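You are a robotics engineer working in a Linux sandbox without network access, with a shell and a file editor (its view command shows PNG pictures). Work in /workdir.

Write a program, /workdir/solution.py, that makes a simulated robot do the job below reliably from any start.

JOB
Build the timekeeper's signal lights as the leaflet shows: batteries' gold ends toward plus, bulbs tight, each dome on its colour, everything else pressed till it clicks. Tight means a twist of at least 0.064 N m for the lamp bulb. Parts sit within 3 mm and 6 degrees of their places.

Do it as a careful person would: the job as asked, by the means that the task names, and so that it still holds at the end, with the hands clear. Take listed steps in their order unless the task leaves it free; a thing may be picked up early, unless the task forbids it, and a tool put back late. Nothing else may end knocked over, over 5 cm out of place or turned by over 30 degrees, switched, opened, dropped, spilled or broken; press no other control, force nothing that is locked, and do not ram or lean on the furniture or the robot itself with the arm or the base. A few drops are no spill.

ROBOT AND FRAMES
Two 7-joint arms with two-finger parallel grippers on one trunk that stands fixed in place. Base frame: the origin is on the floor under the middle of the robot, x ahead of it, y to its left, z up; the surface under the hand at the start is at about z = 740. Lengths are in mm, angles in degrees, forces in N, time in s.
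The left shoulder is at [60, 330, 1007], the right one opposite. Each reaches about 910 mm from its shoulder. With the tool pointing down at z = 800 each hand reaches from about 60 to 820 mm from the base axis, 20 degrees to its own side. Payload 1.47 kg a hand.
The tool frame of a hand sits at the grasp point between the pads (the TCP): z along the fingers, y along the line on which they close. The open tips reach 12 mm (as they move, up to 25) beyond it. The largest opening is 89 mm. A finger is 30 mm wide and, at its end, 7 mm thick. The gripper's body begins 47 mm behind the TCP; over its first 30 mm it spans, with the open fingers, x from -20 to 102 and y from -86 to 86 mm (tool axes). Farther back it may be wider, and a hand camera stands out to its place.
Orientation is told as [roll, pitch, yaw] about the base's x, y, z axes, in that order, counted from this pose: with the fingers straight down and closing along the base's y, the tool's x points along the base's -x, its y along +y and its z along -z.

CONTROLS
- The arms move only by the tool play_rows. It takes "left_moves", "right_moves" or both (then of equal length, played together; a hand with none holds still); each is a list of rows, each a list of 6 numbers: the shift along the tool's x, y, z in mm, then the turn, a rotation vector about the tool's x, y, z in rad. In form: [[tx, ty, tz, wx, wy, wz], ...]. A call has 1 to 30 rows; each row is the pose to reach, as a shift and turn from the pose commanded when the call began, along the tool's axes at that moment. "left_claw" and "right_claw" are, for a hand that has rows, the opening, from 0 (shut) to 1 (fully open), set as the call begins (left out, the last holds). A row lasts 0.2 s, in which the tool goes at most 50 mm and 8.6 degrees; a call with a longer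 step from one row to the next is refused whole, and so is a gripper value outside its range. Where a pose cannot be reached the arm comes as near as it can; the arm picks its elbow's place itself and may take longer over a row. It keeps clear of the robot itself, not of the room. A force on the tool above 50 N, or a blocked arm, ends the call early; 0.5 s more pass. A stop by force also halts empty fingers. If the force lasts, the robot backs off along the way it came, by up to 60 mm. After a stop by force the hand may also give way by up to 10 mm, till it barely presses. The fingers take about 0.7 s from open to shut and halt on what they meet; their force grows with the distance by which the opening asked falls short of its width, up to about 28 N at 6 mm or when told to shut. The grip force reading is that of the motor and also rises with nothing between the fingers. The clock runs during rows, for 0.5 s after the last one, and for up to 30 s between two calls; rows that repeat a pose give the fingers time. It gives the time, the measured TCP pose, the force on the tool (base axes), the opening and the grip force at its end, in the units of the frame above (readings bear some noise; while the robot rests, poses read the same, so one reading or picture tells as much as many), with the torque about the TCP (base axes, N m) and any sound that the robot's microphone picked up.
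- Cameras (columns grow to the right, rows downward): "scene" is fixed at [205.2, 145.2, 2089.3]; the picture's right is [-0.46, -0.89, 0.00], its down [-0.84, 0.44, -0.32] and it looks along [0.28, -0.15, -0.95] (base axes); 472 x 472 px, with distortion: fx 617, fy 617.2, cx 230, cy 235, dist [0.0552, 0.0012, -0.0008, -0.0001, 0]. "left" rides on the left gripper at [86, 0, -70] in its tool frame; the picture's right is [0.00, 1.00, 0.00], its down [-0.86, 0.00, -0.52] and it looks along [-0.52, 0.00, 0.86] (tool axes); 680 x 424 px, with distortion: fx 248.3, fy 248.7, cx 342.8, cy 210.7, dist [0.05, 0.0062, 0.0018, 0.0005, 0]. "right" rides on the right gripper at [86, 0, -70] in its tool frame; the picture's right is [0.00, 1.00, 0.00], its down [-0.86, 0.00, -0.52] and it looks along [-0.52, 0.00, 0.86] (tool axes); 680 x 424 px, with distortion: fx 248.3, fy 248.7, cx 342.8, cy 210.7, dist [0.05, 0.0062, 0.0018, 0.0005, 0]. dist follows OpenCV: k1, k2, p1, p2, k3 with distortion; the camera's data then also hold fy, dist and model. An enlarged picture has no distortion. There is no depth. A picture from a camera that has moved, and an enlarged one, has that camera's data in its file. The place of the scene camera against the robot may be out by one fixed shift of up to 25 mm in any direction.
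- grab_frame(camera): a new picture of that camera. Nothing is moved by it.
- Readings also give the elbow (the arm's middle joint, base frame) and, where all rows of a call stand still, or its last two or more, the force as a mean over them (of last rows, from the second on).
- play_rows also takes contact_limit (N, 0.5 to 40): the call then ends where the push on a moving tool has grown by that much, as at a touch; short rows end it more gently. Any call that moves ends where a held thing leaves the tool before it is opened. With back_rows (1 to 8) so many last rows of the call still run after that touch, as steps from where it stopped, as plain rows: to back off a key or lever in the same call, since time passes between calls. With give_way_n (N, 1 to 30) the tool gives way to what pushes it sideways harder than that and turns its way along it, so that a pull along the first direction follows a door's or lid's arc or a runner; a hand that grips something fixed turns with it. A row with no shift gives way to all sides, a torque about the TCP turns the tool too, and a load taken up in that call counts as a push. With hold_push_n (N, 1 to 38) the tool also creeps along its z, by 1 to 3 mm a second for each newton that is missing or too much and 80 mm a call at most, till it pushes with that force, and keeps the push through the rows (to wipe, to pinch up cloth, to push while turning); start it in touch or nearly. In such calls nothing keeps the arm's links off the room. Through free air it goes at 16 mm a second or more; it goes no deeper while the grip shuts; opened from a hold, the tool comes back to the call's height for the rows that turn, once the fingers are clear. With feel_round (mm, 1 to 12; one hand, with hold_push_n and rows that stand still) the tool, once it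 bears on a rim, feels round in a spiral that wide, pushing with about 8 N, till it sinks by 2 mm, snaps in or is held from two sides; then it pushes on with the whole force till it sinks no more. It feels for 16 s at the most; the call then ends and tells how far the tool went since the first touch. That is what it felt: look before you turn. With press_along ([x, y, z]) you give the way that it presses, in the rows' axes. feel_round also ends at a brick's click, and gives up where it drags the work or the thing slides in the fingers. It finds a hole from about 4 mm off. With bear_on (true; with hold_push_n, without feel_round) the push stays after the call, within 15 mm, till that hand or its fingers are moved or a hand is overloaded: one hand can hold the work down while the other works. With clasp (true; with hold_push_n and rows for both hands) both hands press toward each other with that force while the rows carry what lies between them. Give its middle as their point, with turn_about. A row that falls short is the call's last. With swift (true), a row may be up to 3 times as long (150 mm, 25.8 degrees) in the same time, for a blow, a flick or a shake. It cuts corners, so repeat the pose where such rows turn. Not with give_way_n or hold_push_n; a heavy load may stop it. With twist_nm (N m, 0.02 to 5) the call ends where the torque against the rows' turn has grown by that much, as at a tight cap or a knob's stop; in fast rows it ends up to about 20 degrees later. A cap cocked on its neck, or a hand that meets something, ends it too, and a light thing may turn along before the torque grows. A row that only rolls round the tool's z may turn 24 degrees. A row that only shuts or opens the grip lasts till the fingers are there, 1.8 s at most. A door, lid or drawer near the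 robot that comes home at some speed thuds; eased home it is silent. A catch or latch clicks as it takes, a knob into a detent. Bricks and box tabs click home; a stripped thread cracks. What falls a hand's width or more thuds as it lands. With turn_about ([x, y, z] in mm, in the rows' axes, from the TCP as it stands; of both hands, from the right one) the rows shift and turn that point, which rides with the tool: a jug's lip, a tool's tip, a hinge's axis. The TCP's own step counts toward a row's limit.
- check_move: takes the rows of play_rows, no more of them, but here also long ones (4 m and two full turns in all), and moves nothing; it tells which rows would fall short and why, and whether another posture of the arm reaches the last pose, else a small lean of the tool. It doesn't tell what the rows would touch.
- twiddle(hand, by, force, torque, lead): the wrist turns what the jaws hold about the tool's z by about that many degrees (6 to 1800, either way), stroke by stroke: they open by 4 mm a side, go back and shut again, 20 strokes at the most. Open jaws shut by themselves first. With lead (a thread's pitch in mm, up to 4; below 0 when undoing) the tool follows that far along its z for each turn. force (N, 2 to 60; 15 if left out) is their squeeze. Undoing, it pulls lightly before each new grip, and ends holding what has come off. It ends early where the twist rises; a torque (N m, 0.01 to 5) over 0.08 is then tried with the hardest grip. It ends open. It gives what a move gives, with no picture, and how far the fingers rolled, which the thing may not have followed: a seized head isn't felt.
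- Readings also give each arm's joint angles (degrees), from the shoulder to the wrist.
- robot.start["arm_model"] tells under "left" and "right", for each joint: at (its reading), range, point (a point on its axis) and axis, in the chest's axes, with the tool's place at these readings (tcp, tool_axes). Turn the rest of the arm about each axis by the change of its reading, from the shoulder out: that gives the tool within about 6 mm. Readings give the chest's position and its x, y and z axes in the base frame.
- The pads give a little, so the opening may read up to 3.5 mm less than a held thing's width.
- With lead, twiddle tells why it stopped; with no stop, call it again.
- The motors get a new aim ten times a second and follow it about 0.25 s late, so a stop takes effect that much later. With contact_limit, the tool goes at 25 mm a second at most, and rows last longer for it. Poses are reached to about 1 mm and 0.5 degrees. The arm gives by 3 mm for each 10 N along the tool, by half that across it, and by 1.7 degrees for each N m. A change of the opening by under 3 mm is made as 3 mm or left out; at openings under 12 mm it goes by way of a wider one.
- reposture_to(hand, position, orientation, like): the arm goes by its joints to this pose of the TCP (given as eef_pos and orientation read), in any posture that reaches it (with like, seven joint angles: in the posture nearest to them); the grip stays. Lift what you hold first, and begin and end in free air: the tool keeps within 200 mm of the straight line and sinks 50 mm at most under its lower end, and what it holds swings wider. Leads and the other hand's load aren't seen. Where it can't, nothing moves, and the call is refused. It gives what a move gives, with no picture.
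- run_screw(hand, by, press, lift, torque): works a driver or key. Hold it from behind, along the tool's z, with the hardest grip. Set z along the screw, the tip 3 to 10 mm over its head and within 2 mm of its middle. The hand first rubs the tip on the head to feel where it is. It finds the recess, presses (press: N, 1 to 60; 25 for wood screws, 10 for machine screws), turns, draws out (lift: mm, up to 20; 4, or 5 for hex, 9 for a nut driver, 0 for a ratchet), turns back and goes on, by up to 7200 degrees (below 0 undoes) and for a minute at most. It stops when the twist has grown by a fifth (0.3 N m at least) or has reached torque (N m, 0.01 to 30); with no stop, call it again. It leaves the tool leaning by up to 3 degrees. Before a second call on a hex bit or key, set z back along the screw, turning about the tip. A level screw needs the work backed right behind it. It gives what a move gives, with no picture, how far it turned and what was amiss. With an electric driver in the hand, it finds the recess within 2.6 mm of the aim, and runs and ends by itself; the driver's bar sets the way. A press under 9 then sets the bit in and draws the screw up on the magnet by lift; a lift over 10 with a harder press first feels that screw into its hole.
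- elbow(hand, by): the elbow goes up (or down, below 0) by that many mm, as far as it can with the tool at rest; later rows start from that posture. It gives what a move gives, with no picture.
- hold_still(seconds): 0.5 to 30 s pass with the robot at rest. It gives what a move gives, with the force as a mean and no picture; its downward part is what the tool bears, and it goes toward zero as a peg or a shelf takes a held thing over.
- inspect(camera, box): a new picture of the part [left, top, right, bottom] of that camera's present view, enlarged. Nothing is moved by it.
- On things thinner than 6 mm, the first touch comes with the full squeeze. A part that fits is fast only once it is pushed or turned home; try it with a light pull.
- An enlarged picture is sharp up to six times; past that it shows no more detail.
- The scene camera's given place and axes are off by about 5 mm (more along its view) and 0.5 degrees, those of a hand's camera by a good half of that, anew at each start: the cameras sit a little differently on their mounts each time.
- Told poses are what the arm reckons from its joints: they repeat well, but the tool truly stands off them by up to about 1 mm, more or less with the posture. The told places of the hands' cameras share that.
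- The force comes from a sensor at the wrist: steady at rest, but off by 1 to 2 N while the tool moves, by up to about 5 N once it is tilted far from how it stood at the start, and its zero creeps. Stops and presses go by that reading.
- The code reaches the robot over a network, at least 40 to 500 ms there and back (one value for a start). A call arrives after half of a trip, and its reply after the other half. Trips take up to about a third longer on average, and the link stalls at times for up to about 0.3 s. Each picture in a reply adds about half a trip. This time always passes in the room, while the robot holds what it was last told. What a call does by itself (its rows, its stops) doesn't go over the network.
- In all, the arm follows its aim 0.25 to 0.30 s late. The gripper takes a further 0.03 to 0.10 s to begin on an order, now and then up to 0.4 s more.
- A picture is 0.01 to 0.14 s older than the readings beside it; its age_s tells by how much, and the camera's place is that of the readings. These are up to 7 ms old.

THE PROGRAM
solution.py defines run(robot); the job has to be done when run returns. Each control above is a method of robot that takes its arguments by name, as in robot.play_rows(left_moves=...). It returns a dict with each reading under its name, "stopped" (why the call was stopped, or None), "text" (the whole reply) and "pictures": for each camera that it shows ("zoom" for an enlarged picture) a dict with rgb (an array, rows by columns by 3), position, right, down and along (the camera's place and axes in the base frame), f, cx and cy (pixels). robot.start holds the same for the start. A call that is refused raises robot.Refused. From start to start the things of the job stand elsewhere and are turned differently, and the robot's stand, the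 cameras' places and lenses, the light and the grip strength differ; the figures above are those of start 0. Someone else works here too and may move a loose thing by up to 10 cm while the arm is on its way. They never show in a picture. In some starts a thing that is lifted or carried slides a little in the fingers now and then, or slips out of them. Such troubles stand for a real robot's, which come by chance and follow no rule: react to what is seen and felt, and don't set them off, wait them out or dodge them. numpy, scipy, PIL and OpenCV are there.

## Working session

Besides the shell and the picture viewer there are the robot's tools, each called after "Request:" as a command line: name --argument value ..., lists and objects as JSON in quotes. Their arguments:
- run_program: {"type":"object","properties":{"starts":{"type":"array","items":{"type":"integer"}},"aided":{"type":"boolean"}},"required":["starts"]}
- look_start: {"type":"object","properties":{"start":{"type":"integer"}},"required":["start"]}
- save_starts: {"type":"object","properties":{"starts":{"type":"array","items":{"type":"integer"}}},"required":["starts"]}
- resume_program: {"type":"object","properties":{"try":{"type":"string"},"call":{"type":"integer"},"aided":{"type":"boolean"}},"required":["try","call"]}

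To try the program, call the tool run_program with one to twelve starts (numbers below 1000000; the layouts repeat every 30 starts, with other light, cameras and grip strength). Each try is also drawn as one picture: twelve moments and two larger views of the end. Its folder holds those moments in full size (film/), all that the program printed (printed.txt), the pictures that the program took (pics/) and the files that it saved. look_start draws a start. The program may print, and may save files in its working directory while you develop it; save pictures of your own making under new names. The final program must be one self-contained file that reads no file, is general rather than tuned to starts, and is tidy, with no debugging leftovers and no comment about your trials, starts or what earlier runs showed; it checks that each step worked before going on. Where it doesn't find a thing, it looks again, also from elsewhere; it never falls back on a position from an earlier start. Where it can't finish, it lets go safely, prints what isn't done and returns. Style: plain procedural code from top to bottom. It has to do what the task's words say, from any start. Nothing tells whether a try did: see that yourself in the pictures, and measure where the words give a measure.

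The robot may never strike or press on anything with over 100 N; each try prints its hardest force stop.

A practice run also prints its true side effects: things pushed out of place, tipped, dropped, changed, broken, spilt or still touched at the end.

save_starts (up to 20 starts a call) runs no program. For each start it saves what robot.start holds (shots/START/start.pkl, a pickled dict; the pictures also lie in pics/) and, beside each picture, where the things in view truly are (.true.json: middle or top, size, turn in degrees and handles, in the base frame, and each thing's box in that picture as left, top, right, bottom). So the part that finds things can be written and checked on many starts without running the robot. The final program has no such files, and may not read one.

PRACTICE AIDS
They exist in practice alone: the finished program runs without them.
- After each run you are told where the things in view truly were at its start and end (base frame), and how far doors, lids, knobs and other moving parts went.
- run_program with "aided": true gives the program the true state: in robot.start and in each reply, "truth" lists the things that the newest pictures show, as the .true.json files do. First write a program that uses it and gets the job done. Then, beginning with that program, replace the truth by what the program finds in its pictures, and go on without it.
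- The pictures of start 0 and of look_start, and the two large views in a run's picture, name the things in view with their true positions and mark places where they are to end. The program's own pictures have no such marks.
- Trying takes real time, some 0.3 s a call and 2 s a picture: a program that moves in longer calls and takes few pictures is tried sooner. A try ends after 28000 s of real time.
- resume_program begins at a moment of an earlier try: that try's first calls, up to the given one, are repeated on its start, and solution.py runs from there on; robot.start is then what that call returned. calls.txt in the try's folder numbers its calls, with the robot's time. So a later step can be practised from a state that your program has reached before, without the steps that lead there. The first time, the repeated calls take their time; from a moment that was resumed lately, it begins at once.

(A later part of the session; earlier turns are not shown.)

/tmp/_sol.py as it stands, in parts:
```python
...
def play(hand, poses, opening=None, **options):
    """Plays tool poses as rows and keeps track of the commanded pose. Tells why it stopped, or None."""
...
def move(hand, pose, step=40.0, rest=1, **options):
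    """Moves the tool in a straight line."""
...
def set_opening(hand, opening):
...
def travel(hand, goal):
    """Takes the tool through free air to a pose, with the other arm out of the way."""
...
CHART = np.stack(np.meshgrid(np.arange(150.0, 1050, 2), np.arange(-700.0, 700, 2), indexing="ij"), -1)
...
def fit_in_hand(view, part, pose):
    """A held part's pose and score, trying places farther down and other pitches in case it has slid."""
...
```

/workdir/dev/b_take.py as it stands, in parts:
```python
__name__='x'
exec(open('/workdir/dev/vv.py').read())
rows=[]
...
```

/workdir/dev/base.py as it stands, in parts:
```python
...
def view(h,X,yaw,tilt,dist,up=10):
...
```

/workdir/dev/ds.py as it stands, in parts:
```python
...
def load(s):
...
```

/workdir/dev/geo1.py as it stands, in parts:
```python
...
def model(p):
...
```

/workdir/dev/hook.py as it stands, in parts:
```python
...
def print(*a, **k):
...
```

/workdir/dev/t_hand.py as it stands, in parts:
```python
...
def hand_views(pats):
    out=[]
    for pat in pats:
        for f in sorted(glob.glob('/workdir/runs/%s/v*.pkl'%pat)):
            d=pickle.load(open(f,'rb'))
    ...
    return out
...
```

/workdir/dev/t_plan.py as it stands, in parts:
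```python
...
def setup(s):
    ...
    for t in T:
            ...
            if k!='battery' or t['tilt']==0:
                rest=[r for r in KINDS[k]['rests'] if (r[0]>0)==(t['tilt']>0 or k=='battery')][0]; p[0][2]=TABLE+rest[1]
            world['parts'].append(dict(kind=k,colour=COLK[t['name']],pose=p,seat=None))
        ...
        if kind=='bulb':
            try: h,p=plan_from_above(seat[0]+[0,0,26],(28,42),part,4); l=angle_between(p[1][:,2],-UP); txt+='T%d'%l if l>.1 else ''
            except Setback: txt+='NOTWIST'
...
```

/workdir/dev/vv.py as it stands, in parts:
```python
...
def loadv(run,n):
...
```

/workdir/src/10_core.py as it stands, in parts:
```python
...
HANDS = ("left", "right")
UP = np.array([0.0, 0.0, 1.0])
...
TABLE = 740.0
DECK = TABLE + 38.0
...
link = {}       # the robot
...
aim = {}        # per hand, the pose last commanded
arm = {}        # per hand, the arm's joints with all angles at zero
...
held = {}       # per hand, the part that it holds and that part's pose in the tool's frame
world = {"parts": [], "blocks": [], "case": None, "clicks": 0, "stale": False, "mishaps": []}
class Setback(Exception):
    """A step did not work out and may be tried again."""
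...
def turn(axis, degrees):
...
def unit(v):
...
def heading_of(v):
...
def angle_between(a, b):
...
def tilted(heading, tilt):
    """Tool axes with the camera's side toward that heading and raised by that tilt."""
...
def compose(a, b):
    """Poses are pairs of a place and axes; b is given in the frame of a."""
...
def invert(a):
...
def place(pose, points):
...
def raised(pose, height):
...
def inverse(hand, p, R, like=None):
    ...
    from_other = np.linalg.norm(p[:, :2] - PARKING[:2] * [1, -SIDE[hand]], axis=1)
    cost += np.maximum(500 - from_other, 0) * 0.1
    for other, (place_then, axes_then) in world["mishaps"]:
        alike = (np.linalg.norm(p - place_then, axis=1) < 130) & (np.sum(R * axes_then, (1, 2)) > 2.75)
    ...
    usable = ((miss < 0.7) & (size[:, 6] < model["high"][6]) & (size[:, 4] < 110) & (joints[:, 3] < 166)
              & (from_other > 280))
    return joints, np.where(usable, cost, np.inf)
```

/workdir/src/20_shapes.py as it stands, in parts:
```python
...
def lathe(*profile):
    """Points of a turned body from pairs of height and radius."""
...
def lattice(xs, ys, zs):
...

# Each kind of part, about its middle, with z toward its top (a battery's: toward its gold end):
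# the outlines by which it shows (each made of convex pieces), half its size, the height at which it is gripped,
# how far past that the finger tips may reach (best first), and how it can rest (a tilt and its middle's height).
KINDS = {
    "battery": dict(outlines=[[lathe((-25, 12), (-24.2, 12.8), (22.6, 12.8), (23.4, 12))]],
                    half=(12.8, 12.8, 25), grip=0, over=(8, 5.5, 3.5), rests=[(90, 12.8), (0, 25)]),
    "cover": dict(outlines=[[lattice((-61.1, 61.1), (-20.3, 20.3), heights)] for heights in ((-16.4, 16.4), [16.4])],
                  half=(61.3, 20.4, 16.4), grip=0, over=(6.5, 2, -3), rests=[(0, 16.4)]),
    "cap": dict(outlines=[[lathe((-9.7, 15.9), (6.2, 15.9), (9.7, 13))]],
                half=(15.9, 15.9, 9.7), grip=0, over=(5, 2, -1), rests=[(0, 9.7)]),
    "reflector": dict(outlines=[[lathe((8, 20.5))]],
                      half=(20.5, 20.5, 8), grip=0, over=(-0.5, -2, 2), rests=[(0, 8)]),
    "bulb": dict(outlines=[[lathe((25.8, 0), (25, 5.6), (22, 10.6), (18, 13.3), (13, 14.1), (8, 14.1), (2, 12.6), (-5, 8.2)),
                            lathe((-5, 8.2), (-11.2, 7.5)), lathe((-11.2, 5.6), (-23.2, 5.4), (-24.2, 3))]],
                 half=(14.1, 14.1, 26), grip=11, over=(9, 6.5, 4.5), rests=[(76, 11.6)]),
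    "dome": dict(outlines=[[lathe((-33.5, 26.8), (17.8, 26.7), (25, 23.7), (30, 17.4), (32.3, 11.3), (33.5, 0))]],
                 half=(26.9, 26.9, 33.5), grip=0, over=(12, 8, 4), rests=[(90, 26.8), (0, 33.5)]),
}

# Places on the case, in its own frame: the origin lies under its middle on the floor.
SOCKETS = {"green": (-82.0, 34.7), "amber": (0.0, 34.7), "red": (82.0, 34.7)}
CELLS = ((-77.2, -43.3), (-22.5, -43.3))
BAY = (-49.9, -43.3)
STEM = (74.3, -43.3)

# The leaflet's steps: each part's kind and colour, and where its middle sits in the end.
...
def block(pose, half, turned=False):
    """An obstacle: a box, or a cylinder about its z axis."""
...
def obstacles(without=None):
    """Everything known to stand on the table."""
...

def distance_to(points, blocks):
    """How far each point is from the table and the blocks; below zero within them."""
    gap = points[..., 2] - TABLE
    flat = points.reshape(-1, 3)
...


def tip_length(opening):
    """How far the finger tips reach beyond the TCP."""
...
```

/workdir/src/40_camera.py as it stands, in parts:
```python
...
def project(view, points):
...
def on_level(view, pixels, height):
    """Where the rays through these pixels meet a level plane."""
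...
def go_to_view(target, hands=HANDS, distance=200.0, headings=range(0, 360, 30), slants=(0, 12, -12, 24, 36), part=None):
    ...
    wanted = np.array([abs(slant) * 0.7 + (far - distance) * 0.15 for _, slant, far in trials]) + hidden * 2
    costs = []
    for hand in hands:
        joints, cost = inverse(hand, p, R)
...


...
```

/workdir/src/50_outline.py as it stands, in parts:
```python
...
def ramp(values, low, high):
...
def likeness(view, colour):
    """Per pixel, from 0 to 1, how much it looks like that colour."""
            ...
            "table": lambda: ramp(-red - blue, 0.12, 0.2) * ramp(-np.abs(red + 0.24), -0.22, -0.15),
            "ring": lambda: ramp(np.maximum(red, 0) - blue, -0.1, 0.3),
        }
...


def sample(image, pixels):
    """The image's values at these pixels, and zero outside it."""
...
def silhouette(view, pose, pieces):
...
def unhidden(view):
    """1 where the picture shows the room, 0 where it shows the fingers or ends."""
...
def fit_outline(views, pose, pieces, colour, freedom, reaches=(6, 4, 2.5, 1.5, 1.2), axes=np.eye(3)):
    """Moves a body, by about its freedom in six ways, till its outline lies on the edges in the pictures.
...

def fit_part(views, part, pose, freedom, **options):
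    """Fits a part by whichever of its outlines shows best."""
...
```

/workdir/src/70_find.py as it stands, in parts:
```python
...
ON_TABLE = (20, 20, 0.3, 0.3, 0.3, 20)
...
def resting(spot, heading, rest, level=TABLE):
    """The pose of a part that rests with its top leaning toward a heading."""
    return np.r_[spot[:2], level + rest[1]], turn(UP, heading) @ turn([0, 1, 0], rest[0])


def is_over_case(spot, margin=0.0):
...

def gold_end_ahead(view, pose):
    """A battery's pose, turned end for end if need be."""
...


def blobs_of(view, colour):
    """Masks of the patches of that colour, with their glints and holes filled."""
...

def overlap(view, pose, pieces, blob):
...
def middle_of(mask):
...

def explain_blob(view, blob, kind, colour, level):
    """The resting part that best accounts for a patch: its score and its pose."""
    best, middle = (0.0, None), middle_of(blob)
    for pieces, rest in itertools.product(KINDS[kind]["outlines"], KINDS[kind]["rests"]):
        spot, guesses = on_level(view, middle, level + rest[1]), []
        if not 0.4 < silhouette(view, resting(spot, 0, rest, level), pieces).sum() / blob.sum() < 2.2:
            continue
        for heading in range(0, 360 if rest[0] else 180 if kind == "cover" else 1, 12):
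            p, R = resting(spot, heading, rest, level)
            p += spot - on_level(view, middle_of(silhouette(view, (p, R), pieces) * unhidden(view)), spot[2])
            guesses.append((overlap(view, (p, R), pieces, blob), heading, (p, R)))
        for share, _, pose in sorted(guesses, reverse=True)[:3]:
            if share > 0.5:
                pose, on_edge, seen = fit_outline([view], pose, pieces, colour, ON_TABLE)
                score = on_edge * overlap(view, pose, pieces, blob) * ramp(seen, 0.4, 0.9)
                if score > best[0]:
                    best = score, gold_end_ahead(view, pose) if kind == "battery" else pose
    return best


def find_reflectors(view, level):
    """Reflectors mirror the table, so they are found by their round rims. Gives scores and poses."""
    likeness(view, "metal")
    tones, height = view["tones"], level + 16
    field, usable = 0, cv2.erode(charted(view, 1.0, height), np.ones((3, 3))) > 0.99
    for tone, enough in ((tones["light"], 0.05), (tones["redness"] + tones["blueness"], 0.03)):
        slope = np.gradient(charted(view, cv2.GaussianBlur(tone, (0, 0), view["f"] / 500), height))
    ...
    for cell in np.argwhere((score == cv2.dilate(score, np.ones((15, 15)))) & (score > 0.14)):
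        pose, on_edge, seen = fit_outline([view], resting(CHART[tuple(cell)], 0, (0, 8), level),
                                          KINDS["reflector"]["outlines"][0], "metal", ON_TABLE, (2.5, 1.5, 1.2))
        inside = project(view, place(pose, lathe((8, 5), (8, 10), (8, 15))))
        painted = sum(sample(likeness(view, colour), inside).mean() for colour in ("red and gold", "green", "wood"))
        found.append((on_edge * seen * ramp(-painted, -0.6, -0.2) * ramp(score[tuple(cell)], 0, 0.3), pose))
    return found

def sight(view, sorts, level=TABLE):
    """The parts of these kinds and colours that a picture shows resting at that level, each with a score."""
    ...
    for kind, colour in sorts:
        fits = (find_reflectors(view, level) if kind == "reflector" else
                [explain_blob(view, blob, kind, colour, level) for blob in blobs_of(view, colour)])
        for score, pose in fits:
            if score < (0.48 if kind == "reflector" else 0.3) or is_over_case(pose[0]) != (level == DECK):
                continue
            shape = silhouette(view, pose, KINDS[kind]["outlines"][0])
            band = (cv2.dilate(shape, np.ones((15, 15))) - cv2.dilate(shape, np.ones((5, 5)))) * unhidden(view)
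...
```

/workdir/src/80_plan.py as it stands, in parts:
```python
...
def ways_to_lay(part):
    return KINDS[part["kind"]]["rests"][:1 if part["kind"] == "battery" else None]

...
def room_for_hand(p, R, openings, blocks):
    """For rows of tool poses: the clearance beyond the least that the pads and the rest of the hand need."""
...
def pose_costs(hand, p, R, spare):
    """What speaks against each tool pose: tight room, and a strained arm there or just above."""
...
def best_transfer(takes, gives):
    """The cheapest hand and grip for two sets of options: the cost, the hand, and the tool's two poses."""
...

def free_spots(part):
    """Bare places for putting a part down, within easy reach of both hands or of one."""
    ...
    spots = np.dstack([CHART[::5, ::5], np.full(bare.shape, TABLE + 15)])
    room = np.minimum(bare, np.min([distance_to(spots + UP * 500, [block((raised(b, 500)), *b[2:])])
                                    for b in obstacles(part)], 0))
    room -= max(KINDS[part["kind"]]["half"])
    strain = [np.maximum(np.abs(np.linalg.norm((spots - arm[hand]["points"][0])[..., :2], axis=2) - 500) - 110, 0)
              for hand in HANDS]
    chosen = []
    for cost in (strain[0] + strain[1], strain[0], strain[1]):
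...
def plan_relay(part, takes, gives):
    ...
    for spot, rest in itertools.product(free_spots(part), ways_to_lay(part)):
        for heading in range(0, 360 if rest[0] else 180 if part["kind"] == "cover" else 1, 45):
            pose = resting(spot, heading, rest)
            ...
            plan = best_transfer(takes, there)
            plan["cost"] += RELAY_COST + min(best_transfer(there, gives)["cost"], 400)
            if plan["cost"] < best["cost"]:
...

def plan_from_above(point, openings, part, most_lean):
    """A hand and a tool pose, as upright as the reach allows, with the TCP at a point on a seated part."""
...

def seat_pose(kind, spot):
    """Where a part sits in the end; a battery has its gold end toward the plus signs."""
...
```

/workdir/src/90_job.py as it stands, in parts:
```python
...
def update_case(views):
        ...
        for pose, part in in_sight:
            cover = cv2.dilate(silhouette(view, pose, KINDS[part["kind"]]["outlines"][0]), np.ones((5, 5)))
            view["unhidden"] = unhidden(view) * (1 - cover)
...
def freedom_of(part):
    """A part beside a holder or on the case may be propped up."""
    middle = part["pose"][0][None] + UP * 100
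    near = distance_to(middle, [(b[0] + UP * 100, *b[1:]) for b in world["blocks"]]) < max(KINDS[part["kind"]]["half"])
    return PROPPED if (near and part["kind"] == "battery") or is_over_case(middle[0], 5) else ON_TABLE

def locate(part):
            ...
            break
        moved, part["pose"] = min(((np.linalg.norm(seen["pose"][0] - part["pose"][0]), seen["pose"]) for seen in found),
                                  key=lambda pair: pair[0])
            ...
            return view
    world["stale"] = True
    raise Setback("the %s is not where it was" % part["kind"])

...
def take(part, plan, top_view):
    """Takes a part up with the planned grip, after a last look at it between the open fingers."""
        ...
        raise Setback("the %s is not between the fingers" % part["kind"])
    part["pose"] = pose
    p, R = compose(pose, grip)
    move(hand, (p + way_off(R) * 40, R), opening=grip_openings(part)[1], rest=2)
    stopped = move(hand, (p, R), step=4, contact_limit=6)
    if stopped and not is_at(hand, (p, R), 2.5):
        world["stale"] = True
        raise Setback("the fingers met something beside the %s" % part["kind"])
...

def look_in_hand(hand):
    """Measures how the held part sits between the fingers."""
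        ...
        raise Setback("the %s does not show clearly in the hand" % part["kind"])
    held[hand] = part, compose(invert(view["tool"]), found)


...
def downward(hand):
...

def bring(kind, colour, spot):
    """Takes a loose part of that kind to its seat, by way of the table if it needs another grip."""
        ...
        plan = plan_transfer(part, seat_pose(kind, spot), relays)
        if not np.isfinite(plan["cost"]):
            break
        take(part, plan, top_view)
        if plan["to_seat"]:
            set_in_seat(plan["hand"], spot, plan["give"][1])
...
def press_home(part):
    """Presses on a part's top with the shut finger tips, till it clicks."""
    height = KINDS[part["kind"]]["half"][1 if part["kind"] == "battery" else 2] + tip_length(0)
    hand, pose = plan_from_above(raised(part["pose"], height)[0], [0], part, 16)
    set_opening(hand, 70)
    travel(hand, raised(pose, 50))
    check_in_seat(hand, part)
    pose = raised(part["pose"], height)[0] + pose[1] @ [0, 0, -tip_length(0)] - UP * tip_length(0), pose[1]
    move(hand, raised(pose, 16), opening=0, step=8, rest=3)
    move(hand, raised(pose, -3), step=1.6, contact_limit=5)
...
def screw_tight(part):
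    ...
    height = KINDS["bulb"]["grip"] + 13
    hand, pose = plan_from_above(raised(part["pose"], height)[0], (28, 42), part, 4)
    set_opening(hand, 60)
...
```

```bash
cd /workdir; cat > /tmp/ed.py <<'E'
class F:
    def __init__(s,p): s.p='/workdir/'+p; s.s=open(s.p).read()
    def rep(s,a,b):
        assert s.s.count(a)==1,(s.p,s.s.count(a),a)
        s.s=s.s.replace(a,b); s.save(); return s
    def cut(s,a,b,new):
        assert s.s.count(a)==1,(s.p,s.s.count(a),a)
        i=s.s.index(a); j=s.s.index(b,i+1) if b else len(s.s); s.s=s.s[:i]+new+s.s[j:]; s.save(); return s
    def save(s): open(s.p,'w').write(s.s)
E
cp /tmp/ed.py dev/ed.py; cp -r src dev/src_ctx3; python3 - <<'E'
exec(open('/workdir/dev/ed.py').read())
f=F('src/10_core.py')
f.rep('''    cost += np.maximum(500 - from_other, 0) * 0.1
''','''    from_shoulder = np.linalg.norm(wrist + [0, 2 * model["points"][0][1], 0], axis=1)
    cost += np.maximum(500 - from_other, 0) * 0.1 + np.maximum(380 - from_shoulder, 0) * 0.1
''')
f.rep("& (from_other > 280))","& (from_other > 280) & (from_shoulder > 280))")
f=F('src/20_shapes.py')
f.cut('# Each kind of part','# Places on the case','''# Each kind of part, about its middle, with z toward its top (a battery's: toward its gold end):
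# its body in convex pieces, half its size, the height at which it is gripped, how far past that the finger tips
# may reach (best first), how it can rest (a tilt, a roll and its middle's height; the usual way first)
# and the edge of the hollow in its underside, if that is what tells its ends apart.
KINDS = {
    "battery": dict(body=[lathe((-25, 12), (-24.2, 12.8), (22.6, 12.8), (23.4, 12))],
                    half=(12.8, 12.8, 25), grip=0, over=(8, 5.5, 3.5), rests=[(90, 0, 12.8), (0, 0, 25)]),
    "cover": dict(body=[lattice((-61.1, 61.1), (-20.3, 20.3), (-16.4, 16.4))],
                  half=(61.3, 20.4, 16.4), grip=0, over=(6.5, 2, -3),
                  rests=[(0, 0, 16.4), (90, 0, 61.3), (90, 90, 20.4), (180, 0, 16.4)],
                  hollow=lattice((-59, 59), (-18.2, 18.2), [-16.4])),
    "cap": dict(body=[lathe((-9.7, 15.9), (6.2, 15.9), (9.7, 13))],
                half=(15.9, 15.9, 9.7), grip=0, over=(5, 2, -1),
                rests=[(0, 0, 9.7), (90, 0, 15.9), (180, 0, 9.7)], hollow=lathe((-9.7, 5.3))),
    "reflector": dict(body=[lathe((-8, 20.5), (8, 20.5))],
                      half=(20.5, 20.5, 8), grip=0, over=(-0.5, -2, 2),
                      rests=[(0, 0, 8), (90, 0, 20.5), (180, 0, 8)], hollow=lathe((-8, 11.5))),
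    "bulb": dict(body=[lathe((25.8, 0), (25, 5.6), (22, 10.6), (18, 13.3), (13, 14.1), (8, 14.1), (2, 12.6), (-5, 8.2)),
                       lathe((-5, 8.2), (-11.2, 7.5)), lathe((-11.2, 5.6), (-23.2, 5.4), (-24.2, 3))],
                 half=(14.1, 14.1, 26), grip=11, over=(9, 6.5, 4.5), rests=[(76, 0, 11.6)]),
    "dome": dict(body=[lathe((-33.5, 26.8), (17.8, 26.7), (25, 23.7), (30, 17.4), (32.3, 11.3), (33.5, 0))],
                 half=(26.9, 26.9, 33.5), grip=0, over=(12, 8, 4), rests=[(90, 0, 26.8), (0, 0, 33.5)]),
}

''')
f.rep('''def distance_to(points, blocks):
    """How far each point is from the table and the blocks; below zero within them."""
    gap = points[..., 2] - TABLE''','''def distance_to(points, blocks, ground=TABLE):
    """How far each point is from the ground and the blocks; below zero within them."""
    gap = points[..., 2] - ground''')
f=F('src/40_camera.py')
f.rep('''    costs = []
''','''    if part and "hollow" in KINDS[part["kind"]]:
        wanted += 100 * np.maximum(0.5 - np.abs(unit(sight[:, 0] - target) @ part["pose"][1][:, 2]), 0)
    costs = []
''')
f=F('src/50_outline.py')
f.cut('def fit_part(',None,'''def facing(view, pose):
    """From 1, where a body's top faces the camera, to -1, where its underside does."""
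    return unit(view["pose"][0] - pose[0]) @ pose[1][:, 2]


def outlines_of(kind, view, pose):
    """A part shows by its whole body or, where its walls take on the table's colour, by the end toward the camera."""
    body, toward = KINDS[kind]["body"], facing(view, pose)
    if kind not in ("cover", "reflector") or abs(toward) < 0.4:
        return [body]
    end = [body[0][body[0][:, 2] * toward > 0]]
    return [end] if kind == "reflector" and abs(toward * pose[1][2, 2]) > 0.7 else [body, end]


def fit_part(views, part, pose, freedom, **options):
    """Fits a part by whichever of its outlines shows best."""
    return max((fit_outline(views, pose, pieces, part["colour"], freedom, **options)
                for pieces in outlines_of(part["kind"], views[-1], pose)), key=lambda fit: fit[1])
''')
f=F('src/70_find.py')
f.rep('''    return np.r_[spot[:2], level + rest[1]], turn(UP, heading) @ turn([0, 1, 0], rest[0])
''','''    return np.r_[spot[:2], level + rest[2]], turn(UP, heading) @ turn([0, 1, 0], rest[0]) @ turn(UP, rest[1])


def headings_of(kind, rest, step):
    """The headings that make a difference to a resting part."""
    return range(0, 360 if rest[0] % 180 else 180 if kind == "cover" else 1, step)
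''')
f.cut('def gold_end_ahead','def blobs_of','''def end_for_end(pose):
    return pose[0], pose[1] @ turn([1, 0, 0], 180)


def hollow_shows(view, kind, pose):
    """The share of the hollow's edge that the picture shows where it would be with that pose."""
    view["any edge"], before = 0.2, view.get("any edge", 0.04)
    _, on_edge, seen = fit_outline([view], pose, [KINDS[kind]["hollow"]], "none", (0.7,) * 6, (1.5, 1.2))
    view["any edge"] = before
    return on_edge if seen > 0.6 else np.nan


def is_reversed(view, kind, pose):
    """Whether the picture shows that a part's ends are the other way round."""
    toward = facing(view, pose)
    if kind == "battery":
        top, bottom = (sample(likeness(view, "amber") - likeness(view, "red"),
                              project(view, place(pose, lathe((end * 17, 9), (end * 20, 9))))).mean() for end in (1, -1))
        return top * (toward > -0.8) < bottom * (toward < 0.8)
    if "hollow" not in KINDS[kind] or abs(toward) < 0.35 or (kind == "reflector" and abs(toward) > 0.975):
        return False
    return hollow_shows(view, kind, end_for_end(pose)) > 0.7 if toward > 0 else hollow_shows(view, kind, pose) < 0.4


''')
f.cut('def explain_blob','def find_reflectors','''def explain_blob(view, blob, kind, colour, level):
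    """The resting part that best accounts for a patch: its score and its pose."""
    best, middle = (0.0, None), middle_of(blob)
    for rest in KINDS[kind]["rests"]:
        if rest[0] == 180 or (kind == "reflector" and not rest[0]):
            continue
        spot = on_level(view, middle, level + rest[2])
        for pieces in outlines_of(kind, view, resting(spot, 0, rest, level))[:1 if rest[0] else 2]:
            if not 0.4 < silhouette(view, resting(spot, 0, rest, level), pieces).sum() / blob.sum() < 2.2:
                continue
            guesses = []
            for heading in headings_of(kind, rest, 12):
                p, R = resting(spot, heading, rest, level)
                p += spot - on_level(view, middle_of(silhouette(view, (p, R), pieces) * unhidden(view)), spot[2])
                guesses.append((overlap(view, (p, R), pieces, blob), heading, (p, R)))
            for share, _, pose in sorted(guesses, reverse=True)[:3]:
                if share > 0.5:
                    pose, on_edge, seen = fit_outline([view], pose, pieces, colour, ON_TABLE)
                    score = on_edge * overlap(view, pose, pieces, blob) * ramp(seen, 0.4, 0.9)
                    score *= 1 if rest is KINDS[kind]["rests"][0] else 0.9
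                    if score > best[0]:
                        best = score, end_for_end(pose) if is_reversed(view, kind, pose) else pose
    return best


''')
f.rep('''resting(CHART[tuple(cell)], 0, (0, 8), level),
                                          KINDS["reflector"]["outlines"][0], "metal", ON_TABLE, (2.5, 1.5, 1.2))''',
'''resting(CHART[tuple(cell)], 0, (0, 0, 8), level),
                                          [lathe((8, 20.5))], "metal", ON_TABLE, (2.5, 1.5, 1.2))''')
f.rep('''        found.append((on_edge * seen * ramp(-painted, -0.6, -0.2) * ramp(score[tuple(cell)], 0, 0.3), pose))
    return found''','''        found.append((on_edge * seen * ramp(-painted, -0.6, -0.2) * ramp(score[tuple(cell)], 0, 0.3), pose))
    return [fit for fit in found if fit[0] > 0.48]''')
f.rep('''        fits = (find_reflectors(view, level) if kind == "reflector" else
                [explain_blob(view, blob, kind, colour, level) for blob in blobs_of(view, colour)])
        for score, pose in fits:
            if score < (0.48 if kind == "reflector" else 0.3) or is_over_case(pose[0]) != (level == DECK):
                continue
            shape = silhouette(view, pose, KINDS[kind]["outlines"][0])''','''        fits = [explain_blob(view, blob, kind, colour, level) for blob in blobs_of(view, colour)]
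        for score, pose in fits + (find_reflectors(view, level) if kind == "reflector" else []):
            if score < 0.3 or is_over_case(pose[0]) != (level == DECK):
                continue
            shape = silhouette(view, pose, KINDS[kind]["body"])''')
f=F('src/50_outline.py')
f.rep('''            "ring": lambda''','''            "none": lambda: 0 * light,
            "ring": lambda''')
f=F('src/80_plan.py')
f.rep('''    return KINDS[part["kind"]]["rests"][:1 if part["kind"] == "battery" else None]''','''    return [rest for rest in KINDS[part["kind"]]["rests"][:1 if part["kind"] == "battery" else None] if not rest[1]]''')
f.rep('''    room = np.minimum(bare, np.min([distance_to(spots + UP * 500, [block((raised(b, 500)), *b[2:])])
                                    for b in obstacles(part)], 0))
    room -= max(KINDS[part["kind"]]["half"])
    strain = [np.maximum(np.abs(np.linalg.norm((spots - arm[hand]["points"][0])[..., :2], axis=2) - 500) - 110, 0)
              for hand in HANDS]
''','''    room = np.minimum(bare, distance_to(spots, obstacles(part), 0)) - max(KINDS[part["kind"]]["half"])
    strain = strains(spots)
''')
f.rep('''def free_spots(part):''','''def strains(spots):
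    """For each hand, how far these places lie outside its easy reach."""
    return [np.maximum(np.abs(np.linalg.norm((spots - arm[hand]["points"][0])[..., :2], axis=-1) - 500) - 110, 0)
            for hand in HANDS]


def free_spots(part):''')
f.rep('''for heading in range(0, 360 if rest[0] else 180 if part["kind"] == "cover" else 1, 45):''','''for heading in headings_of(part["kind"], rest, 45):''')
f.rep('''min(best_transfer(there, gives)["cost"], 400)''','''min(best_transfer(there, gives)["cost"], 400 + rest[0])''')
f.cut('def plan_from_above','def seat_pose','''def plan_from_above(point, beyond, openings, part, most_lean, headings=range(0, 360, 15)):
    """A hand and a tool pose, as upright as the reach allows, with a point on a part that far beyond the TCP."""
    plans = []
    for hand in HANDS:
        outward = unit((point - arm[hand]["points"][0]) * [1, 1, 0])
        trials = list(itertools.product(np.linspace(0, most_lean, 6), headings))
        R = np.array([turn(np.cross(outward, UP), lean) @ tilted(heading, 0) for lean, heading in trials])
        p = point - R[:, :, 2] * beyond
        costs = pose_costs(hand, p, R, room_for_hand(p, R, openings, obstacles(part)))
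        costs += np.array(trials)[:, 0] * 40 / most_lean + 8 * (hand != link["working"])
        costs += 0.03 * angle_between(R[:, :, 0], aim[hand][1][:, 0])
        plans.append((costs.min(), hand, (p[costs.argmin()], R[costs.argmin()])))
    cost, hand, pose = min(plans, key=lambda plan: plan[:2])
    if not np.isfinite(cost):
        raise Setback("no hand can reach the %s from above" % part["kind"])
    return hand, pose


''')
f=F('src/90_job.py')
f.rep('''KINDS[part["kind"]]["outlines"][0]), np.ones((5, 5)))''','''KINDS[part["kind"]]["body"]), np.ones((5, 5)))''')
f.rep('''    middle = part["pose"][0][None] + UP * 100
    near = distance_to(middle, [(b[0] + UP * 100, *b[1:]) for b in world["blocks"]]) < max(KINDS[part["kind"]]["half"])
''','''    middle = part["pose"][0][None]
    near = distance_to(middle, world["blocks"], 0) < max(KINDS[part["kind"]]["half"])
''')
f.cut('''        moved, part["pose"] = min(''','''    world["stale"] = True
    raise Setback("the %s is not where it was"''','''        before = part["pose"]
        moved, pose = min(((np.linalg.norm(seen["pose"][0] - before[0]), seen["pose"]) for seen in found),
                          key=lambda pair: pair[0])
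        alike = pose[1][:, 2] @ before[1][:, 2]
        if "hollow" in KINDS[part["kind"]] and alike < -0.7 and not is_reversed(view, part["kind"], end_for_end(pose)):
            pose = end_for_end(pose)
        part["pose"] = pose
        if moved < 30 and abs(alike) > 0.7:
            part["pose"] = fit_part([view], part, pose, freedom_of(part), reaches=(3, 2, 1.2))[0]
            return view
''')
f.rep('''    part["pose"] = pose
    p, R = compose(pose, grip)
''','''    part["pose"] = pose
    if is_reversed(views[1], part["kind"], pose):
        part["pose"] = end_for_end(pose)
        raise Setback("the %s lies the other way round" % part["kind"])
    p, R = compose(pose, grip)
''')
f.rep('''    held[hand] = part, compose(invert(view["tool"]), found)
''','''    if is_reversed(view, part["kind"], found):
        found = end_for_end(found)
    held[hand] = part, compose(invert(view["tool"]), found)
''')
f.rep('''def bring(kind, colour, spot):''','''def drag_clear(part):
    """Drags a part that cannot be gripped toward more room, with the shut finger tips on its top."""
    body = place(part["pose"], np.vstack(KINDS[part["kind"]]["body"]))
    top = body[body[:, 2] > body[:, 2].max() - 0.6].mean(0)
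    ways = turn(UP, np.arange(0, 360, 15))[:, :, 0]
    merit = sum(np.minimum(distance_to(body + ways[:, None] * far, obstacles(part), 0).min(1), 25) for far in (10, 20, 30))
    merit -= 0.25 * np.ptp(body @ ways.T, axis=0) + 0.6 * np.min(strains(top + ways * 30), 0)
    way = ways[merit.argmax()]
    hand, pose = plan_from_above(top, tip_length(0), [0], part, 45, heading_of(way) + np.array([0, 180, 30, -30, 150, 210]))
    set_opening(hand, 0)
    travel(hand, raised(pose, 40))
    move(hand, raised(pose, 15), step=10)
    move(hand, raised(pose, -6), step=2, contact_limit=3)
    p, R = aim[hand]
    stroke = np.linspace(0, 25 + 0.8 * (top[2] - TABLE), 20)
    play(hand, [(p + way * far, R) for far in stroke], hold_push_n=4, press_along=downward(hand))
    move(hand, raised(aim[hand], 45), step=5)
    set_opening(hand, 60)
    part["pose"] = part["pose"][0] + way * 28, part["pose"][1]


def bring(kind, colour, spot):''')
f.rep('''        if not np.isfinite(plan["cost"]):
            break
        take(''','''        if not np.isfinite(plan["cost"]):
            drag_clear(part)
            continue
        take(''')
f.rep('''    height = KINDS[part["kind"]]["half"][1 if part["kind"] == "battery" else 2] + tip_length(0)
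    hand, pose = plan_from_above(raised(part["pose"], height)[0], [0], part, 16)
''','''    height = KINDS[part["kind"]]["half"][1 if part["kind"] == "battery" else 2]
    hand, pose = plan_from_above(raised(part["pose"], height)[0], tip_length(0), [0], part, 16)
''')
f.rep('''    pose = raised(part["pose"], height)[0] + pose[1] @ [0, 0, -tip_length(0)] - UP * tip_length(0), pose[1]
''','''    pose = raised(part["pose"], height)[0] - pose[1][:, 2] * tip_length(0), pose[1]
''')
f.rep('''plan_from_above(raised(part["pose"], height)[0], (28, 42), part, 4)''','''plan_from_above(raised(part["pose"], height)[0], 0, (28, 42), part, 4)''')
E
grep -n '"outlines"\|rest\[1\]\|gold_end' src/*.py; sed -i 's/\["outlines"\]\[0\]/["body"]/g; s/\['"'"'outlines'"'"'\]\[0\]/['"'"'body'"'"']/g' dev/*.py; sed -i 's/TABLE+rest\[1\]/TABLE+rest[2]/; s/seat\[0\]+\[0,0,26\],(28,42)/seat[0]+[0,0,26],0,(28,42)/' dev/t_plan.py; cat dev/t_find.py
```

```text
src/70_find.py:11:    return np.r_[spot[:2], level + rest[2]], turn(UP, heading) @ turn([0, 1, 0], rest[0]) @ turn(UP, rest[1])
src/80_plan.py:24:    return [rest for rest in KINDS[part["kind"]]["rests"][:1 if part["kind"] == "battery" else None] if not rest[1]]
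exec(open('/workdir/dev/off0.py').read())
SORTS=list(dict.fromkeys(s[:2] for s in STEPS))
ims=[]
for s in [int(a) for a in sys.argv[1:]] or starts():
    d=calibrated(s); t0=time.time()
    sv=[x['view'] for x in d['data'] if x['tag']=='survey']
    S=sum([sight(v,SORTS) for v in sv],[]); M=agreed(S); t1=time.time()
    T=[t for t in d['T'] if t['name'] in NAMES]; o=[]; worst=0; low=9
    used=set()
    for m in M:
        near=[(np.linalg.norm((m['pose'][0]-t['centre'])[:2]),i) for i,t in enumerate(T) if NAMES[t['name']]==m['kind'] and (m['kind']!='dome' or m['colour'] in t['name'])]
        e,i=min(near)
        if e>12: o.append('FALSE %s %s %.2f/%.2f'%(m['kind'],m['pose'][0][:2].round(),m['score'],m['support']))
        else:
            used.add(i); worst=max(worst,e); a=angle_between(m['pose'][1][:,2],true_pose(T[i])[1][:,2])
            if a>12 or m['support']<.5: o.append('weak %s ang%d %.2f/%.2f'%(m['kind'],a,m['score'],m['support']))
    o+=['MISS %s %s'%(T[i]['name'],T[i]['centre']) for i in range(len(T)) if i not in used]
    world['parts']=M; find_obstacles(sv)
    print(s,len(M),'worst %.1f'%worst,'t %.1f %.1f'%(t1-t0,time.time()-t1),o)
    im=np.dstack([world['bare']*90]*3).astype(np.uint8)
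    P=np.dstack([CHART,np.full(CHART.shape[:2],TABLE+5)])
    im[distance_to(P,world['blocks'])<=0]+=np.array([120,0,0],np.uint8); im[distance_to(P,case_blocks())<=0]+=np.array([0,0,160],np.uint8)
    for m in M: im[distance_to(P+[0,0,5],part_blocks(m))<=0]=(0,200,0)
    for t in d['T']:
        if t['name'] in('leaflet','bulb holder','battery rest'):
            sz=np.array(t['size'])/2
            if t['name']!='leaflet': sz=np.array([sz.max(),sz[:2].min(),0]); yaw=t['yaw']+90
            else: yaw=t['yaw']
            c=place((np.array(t['centre'],float),turn(UP,yaw)),np.array([[-1,-1,0],[1,-1,0],[1,1,0],[-1,1,0]])*sz)
            cv2.polylines(im,[np.round((c[:,[1,0]]-[-700,150])/2).astype(np.int32)],True,(255,255,0))
    ims.append(im[::-1,::-1])
sheet(ims,4,0.68,'/tmp/a.png')
```

```bash
cd /workdir; export OMP_NUM_THREADS=1 OPENBLAS_NUM_THREADS=1; (python3 dev/t_find.py > /tmp/find.txt 2>&1 &); python3 dev/b_take.py | head -22; python3 dev/b_hand.py new cover cap reflector; sleep 100; cut -c1-260 /tmp/find.txt
```

```text
108 [[ 1.58  0.04  0.16  0.15  0.12  0.62  1.  ]
 [16.4   0.29  0.29  0.59  0.24  0.72  1.  ]
 [31.24  1.08  0.98  0.95  0.94  0.95  1.  ]
 [47.25  1.71  1.75  1.    1.98  1.    1.  ]
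 [62.47  2.68  2.66  1.    2.64  1.    1.  ]]
0:109 cover sight 32 top 74.7 old 74.5 (0.00) new 74.5 (0.00) seen 1.00
0:205 reflector sight 31 top 1.7 old 2.0 (1.00) new 2.2 (0.99) seen 1.00
1:37 battery sight 31 top 1.9 old 2.1 (0.99) new 2.2 (0.99) seen 1.00
1:451 bulb sight 47 top 1.3 old 1.3 (0.29) new 1.2 (0.84) seen 1.00
1:612 dome sight 61 top 0.6 old 0.7 (0.81) new 2.6 (0.81) seen 1.00
5:39 battery sight 31 top 50.1 old 50.1 (0.01) new 49.5 (0.01) seen 1.00
7:389 dome sight 14 top 88.1 old 88.1 (0.00) new 88.1 (0.00) seen 1.00
8:41 battery sight 31 top 2.5 old 2.5 (0.58) new 1.4 (0.98) seen 1.00
8:136 cap sight 31 top 1.5 old 1.5 (0.78) new 2.4 (0.72) seen 1.00
8:392 bulb sight 30 top 1.4 old 1.4 (0.16) new 2.5 (1.00) seen 1.00
8:402 bulb sight 47 top 1.8 old 1.8 (0.15) new 1.9 (0.81) seen 1.00
8:457 bulb sight 15 top 2.7 old 2.7 (0.85) new 1.9 (0.86) seen 1.00
8:477 bulb sight 47 top 2.3 old 2.3 (0.55) new 1.7 (0.63) seen 1.00
cover     none  n  9 lat med 1.0 >2.5: 0 >4: 0 | dz>3: 0 | tilt>4: 0 >7: 0 | score min 0.80 p10 0.81 med 0.85
cover     shift n  9 lat med 1.3 >2.5: 0 >4: 0 | dz>3: 0 | tilt>4: 0 >7: 0 | score min 0.74 p10 0.75 med 0.80
cover     pitch n  9 lat med 1.2 >2.5: 0 >4: 0 | dz>3: 0 | tilt>4: 0 >7: 0 | score min 0.66 p10 0.68 med 0.72
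cap       none  n  9 lat med 1.1 >2.5: 0 >4: 0 | dz>3: 0 | tilt>4: 0 >7: 0 | score min 0.82 p10 0.84 med 0.89
cap       shift n  9 lat med 1.2 >2.5: 0 >4: 0 | dz>3: 0 | tilt>4: 0 >7: 0 | score min 0.76 p10 0.76 med 0.84
cap       pitch n  9 lat med 2.1 >2.5: 2 >4: 0 | dz>3: 1 | tilt>4: 9 >7: 6 | score min 0.69 p10 0.71 med 0.78
reflector none  n 27 lat med 1.5 >2.5: 2 >4: 0 | dz>3: 0 | tilt>4: 0 >7: 0 | score min 0.64 p10 0.71 med 0.77
reflector shift n 27 lat med 1.4 >2.5: 1 >4: 0 | dz>3: 1 | tilt>4: 0 >7: 0 | score min 0.59 p10 0.68 med 0.73
reflector pitch n 27 lat med 1.5 >2.5: 3 >4: 2 | dz>3: 1 | tilt>4: 4 >7: 3 | score min 0.53 p10 0.59 med 0.65
('018_start4', 113, 'cover') real [ 0.66 -5.16  0.63  0.76]
1 13 worst 2.1 t 2.7 0.7 ['weak bulb ang37 0.87/0.75', 'weak dome ang0 0.69/0.47']
2 13 worst 3.4 t 6.3 1.4 []
3 13 worst 3.2 t 6.9 0.7 []
8 13 worst 2.5 t 5.6 0.7 ['weak bulb ang38 0.82/1.34']
9 13 worst 2.7 t 4.9 0.7 ['weak bulb ang37 0.80/1.11', 'weak dome ang0 0.50/0.25']
11 13 worst 5.2 t 2.1 0.5 ['weak battery ang157 0.60/0.36', 'weak dome ang0 0.52/0.27']
16 13 worst 2.5 t 5.6 0.8 []
18 13 worst 2.0 t 6.2 0.8 []
21 13 worst 3.4 t 6.1 0.8 ['weak battery ang0 0.68/0.46']
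22 14 worst 4.6 t 5.0 0.8 ['weak battery ang14 0.78/1.19', 'FALSE bulb [624.  72.] 0.32/0.10']
28 13 worst 3.2 t 5.6 0.9 []
29 14 worst 3.1 t 5.9 0.7 ['FALSE cover [538. 193.] 0.42/0.18']
34 13 worst 3.4 t 5.5 0.6 ['weak bulb ang37 0.79/2.12']
44 13 worst 3.0 t 5.5 0.9 ['weak bulb ang36 0.90/1.60']
```

```bash
cd /workdir; cat > dev/b_rev.py <<'E'
__name__='x'
exec(open('/workdir/dev/vv.py').read())
rows=[]
for pat in sys.argv[1:]:
  for f in sorted(glob.glob('/workdir/runs/%s/v*.pkl'%pat)):
    d=pickle.load(open(f,'rb')); r=f.split('/')[-2]
    if not d['part'] or d['who'] not in('take','look_in_hand','shoot','locate') or d['part']['kind'] in('bulb','dome'): continue
    v=loadv(r,d['n'])['view']; part=d['part']; kind=part['kind']
    p=compose(v['tool'],d['held'][v['hand']][1]) if d['held'] else part['pose']
    c=[t for t in d['truth'] if t['name'].split()[-1]==kind]
    if c:
        t=min(c,key=lambda t:np.linalg.norm(p[0]-t['centre']))
        if np.linalg.norm(p[0]-t['centre'])>15: continue
        if kind!='battery' and t['tilt']>150 and p[1][2,2]>0: p=end_for_end(p)
        if d['who']=='shoot': p=(np.array(t['centre'],float),p[1])
    if d['held']: p,sc=fit_in_hand(v,part,compose(invert(v['tool']),p))
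    else: p,sc,_=fit_part([v],part,p,(3,3,.3,.3,.3,5))
    tw=facing(v,p); hs=hollow_shows(v,kind,p if tw<0 else end_for_end(p)) if kind!='battery' else 0
    rows.append((r[2:].replace('_start','/'),d['n'],d['who'][:6],kind,tw,sc,hs,is_reversed(v,kind,p),is_reversed(v,kind,end_for_end(p))))
for kind in('battery','cap','reflector','cover'):
    R=[r for r in rows if r[3]==kind]
    print(kind,len(R),'false alarms',sum(r[7] for r in R),'caught',sum(r[8] for r in R))
    if kind!='battery':
        for sg in(1,-1):
            a=[r[6] for r in R if r[4]*sg>.35 and (kind!='reflector' or abs(r[4])<.975)]
            if a: print('   facing',sg,len(a),np.nanpercentile(a,[0,10,50,90,100]))
for r in rows:
    if r[7] or r[5]<0.6 or (not r[8] and .35<abs(r[4])<.975): print('%s:%d %s %s tw %.2f fit %.2f hollow %.2f %s %s'%r)
E
python3 dev/b_rev.py '018_*' '019_*' | head -60
```

```text
battery 65 false alarms 0 caught 65
cap 92 false alarms 4 caught 52
   facing 1 39 [0.   0.   0.08 0.4  1.  ]
   facing -1 51 [0.33 0.52 0.57 1.   1.  ]
reflector 125 false alarms 0 caught 76
   facing 1 72 [0.09 0.12 0.21 0.32 0.51]
   facing -1 11 [0.55 0.66 0.82 0.93 0.93]
cover 35 false alarms 0 caught 14
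   facing 1 35 [0.17 0.23 0.44 0.56 0.6 ]
8/0:124 look_i cover tw 0.53 fit 0.89 hollow 0.56 False False
8/0:127 look_i cover tw 0.53 fit 0.91 hollow 0.56 False False
8/1:110 look_i cover tw 0.88 fit 0.82 hollow 0.55 False False
8/1:113 look_i cover tw 0.89 fit 0.85 hollow 0.52 False False
8/2:111 look_i cover tw 0.72 fit 0.86 hollow 0.57 False False
8/2:114 look_i cover tw 0.71 fit 0.88 hollow 0.42 False False
8/4:105 take cover tw 0.85 fit 0.88 hollow 0.47 False False
8/4:113 look_i cover tw 0.74 fit 0.76 hollow 0.56 False False
8/4:116 look_i cover tw 0.74 fit 0.77 hollow 0.55 False False
8/4:224 look_i reflector tw 0.74 fit 0.72 hollow 0.44 False False
8/5:278 look_i reflector tw 0.74 fit 0.70 hollow 0.46 False False
8/6:101 take cover tw 0.84 fit 0.96 hollow 0.44 False False
8/6:108 look_i cover tw 0.72 fit 0.86 hollow 0.60 False False
8/6:111 look_i cover tw 0.72 fit 0.87 hollow 0.52 False False
8/6:167 look_i cap tw -0.72 fit 0.89 hollow 0.53 False False
8/6:171 look_i cap tw -0.59 fit 0.72 hollow 0.58 False False
8/6:177 look_i cap tw -0.57 fit 0.92 hollow 0.53 False False
8/6:180 look_i cap tw -0.48 fit 0.75 hollow 0.59 False False
8/6:194 locate cap tw 1.00 fit 0.58 hollow 1.00 True False
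8/6:205 look_i cap tw -0.71 fit 0.94 hollow 0.54 False False
8/6:209 look_i cap tw -0.58 fit 0.71 hollow 0.57 False False
8/6:215 look_i cap tw -0.59 fit 0.75 hollow 0.56 False False
8/6:218 look_i cap tw -0.58 fit 0.70 hollow 0.56 False False
8/6:232 locate cap tw 1.00 fit 0.59 hollow 1.00 True False
8/6:244 look_i cap tw -0.71 fit 0.94 hollow 0.55 False False
8/6:247 look_i cap tw -0.59 fit 0.83 hollow 0.57 False False
8/6:253 look_i cap tw -0.59 fit 0.86 hollow 0.57 False False
8/6:256 look_i cap tw -0.59 fit 0.79 hollow 0.56 False False
8/6:281 look_i cap tw -0.71 fit 0.90 hollow 0.54 False False
8/6:285 look_i cap tw -0.59 fit 0.81 hollow 0.55 False False
8/6:291 look_i cap tw -0.59 fit 0.80 hollow 0.53 False False
8/6:294 look_i cap tw -0.59 fit 0.76 hollow 0.57 False False
8/6:319 look_i cap tw -0.71 fit 0.89 hollow 0.55 False False
8/6:322 look_i cap tw -0.71 fit 0.92 hollow 0.52 False False
8/6:328 look_i cap tw -0.71 fit 0.92 hollow 0.50 False False
8/6:331 look_i cap tw -0.71 fit 0.92 hollow 0.54 False False
8/6:345 locate cap tw -1.00 fit 0.12 hollow 0.33 True False
8/6:356 look_i cap tw -0.72 fit 0.85 hollow 0.58 False False
8/6:359 look_i cap tw -0.71 fit 0.89 hollow 0.54 False False
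8/6:365 look_i cap tw -0.71 fit 0.89 hollow 0.56 False False
8/6:368 look_i cap tw -0.71 fit 0.90 hollow 0.56 False False
8/6:382 locate cap tw 1.00 fit 0.61 hollow 1.00 True False
8/6:386 take cap tw 0.84 fit 0.68 hollow 0.58 False False
8/6:393 look_i cap tw -0.72 fit 0.79 hollow 0.53 False False
8/6:396 look_i cap tw -0.60 fit 0.77 hollow 0.54 False False
8/6:402 look_i cap tw -0.58 fit 0.83 hollow 0.57 False False
8/6:405 look_i cap tw -0.48 fit 0.73 hollow 0.61 False False
8/6:432 look_i cap tw -0.74 fit 0.89 hollow 0.50 False False
8/6:435 look_i cap tw -0.73 fit 0.87 hollow 0.54 False False
8/6:441 look_i cap tw -0.73 fit 0.86 hollow 0.52 False False
8/6:444 look_i cap tw -0.73 fit 0.86 hollow 0.52 False False
```

```bash
cd /workdir; ls; wc -l src/*; cat dev/build.sh; ls runs | tail -30
```

```text
__pycache__
dev
pics
runs
shots
solution.py
src
start0
  149 src/10_core.py
  140 src/20_shapes.py
  145 src/30_motion.py
   85 src/40_camera.py
  166 src/50_outline.py
   63 src/60_case.py
  185 src/70_find.py
  154 src/80_plan.py
  510 src/90_job.py
 1597 total
#!/bin/bash
# usage: build.sh [extra files]  -> solution.py
cd /workdir; cat src/[1-9]*.py "$@" > solution.py; python3 -m py_compile solution.py
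012_start0
013_start0
014_start1
014_start11
015_start16
015_start18
015_start2
015_start21
015_start22
015_start28
015_start29
015_start3
015_start34
015_start44
015_start8
015_start9
016_start0
016_start3
017_start3
018_start0
018_start1
018_start2
018_start4
018_start5
018_start6
018_start7
018_start8
019_start0
019_start13
019_start7
```

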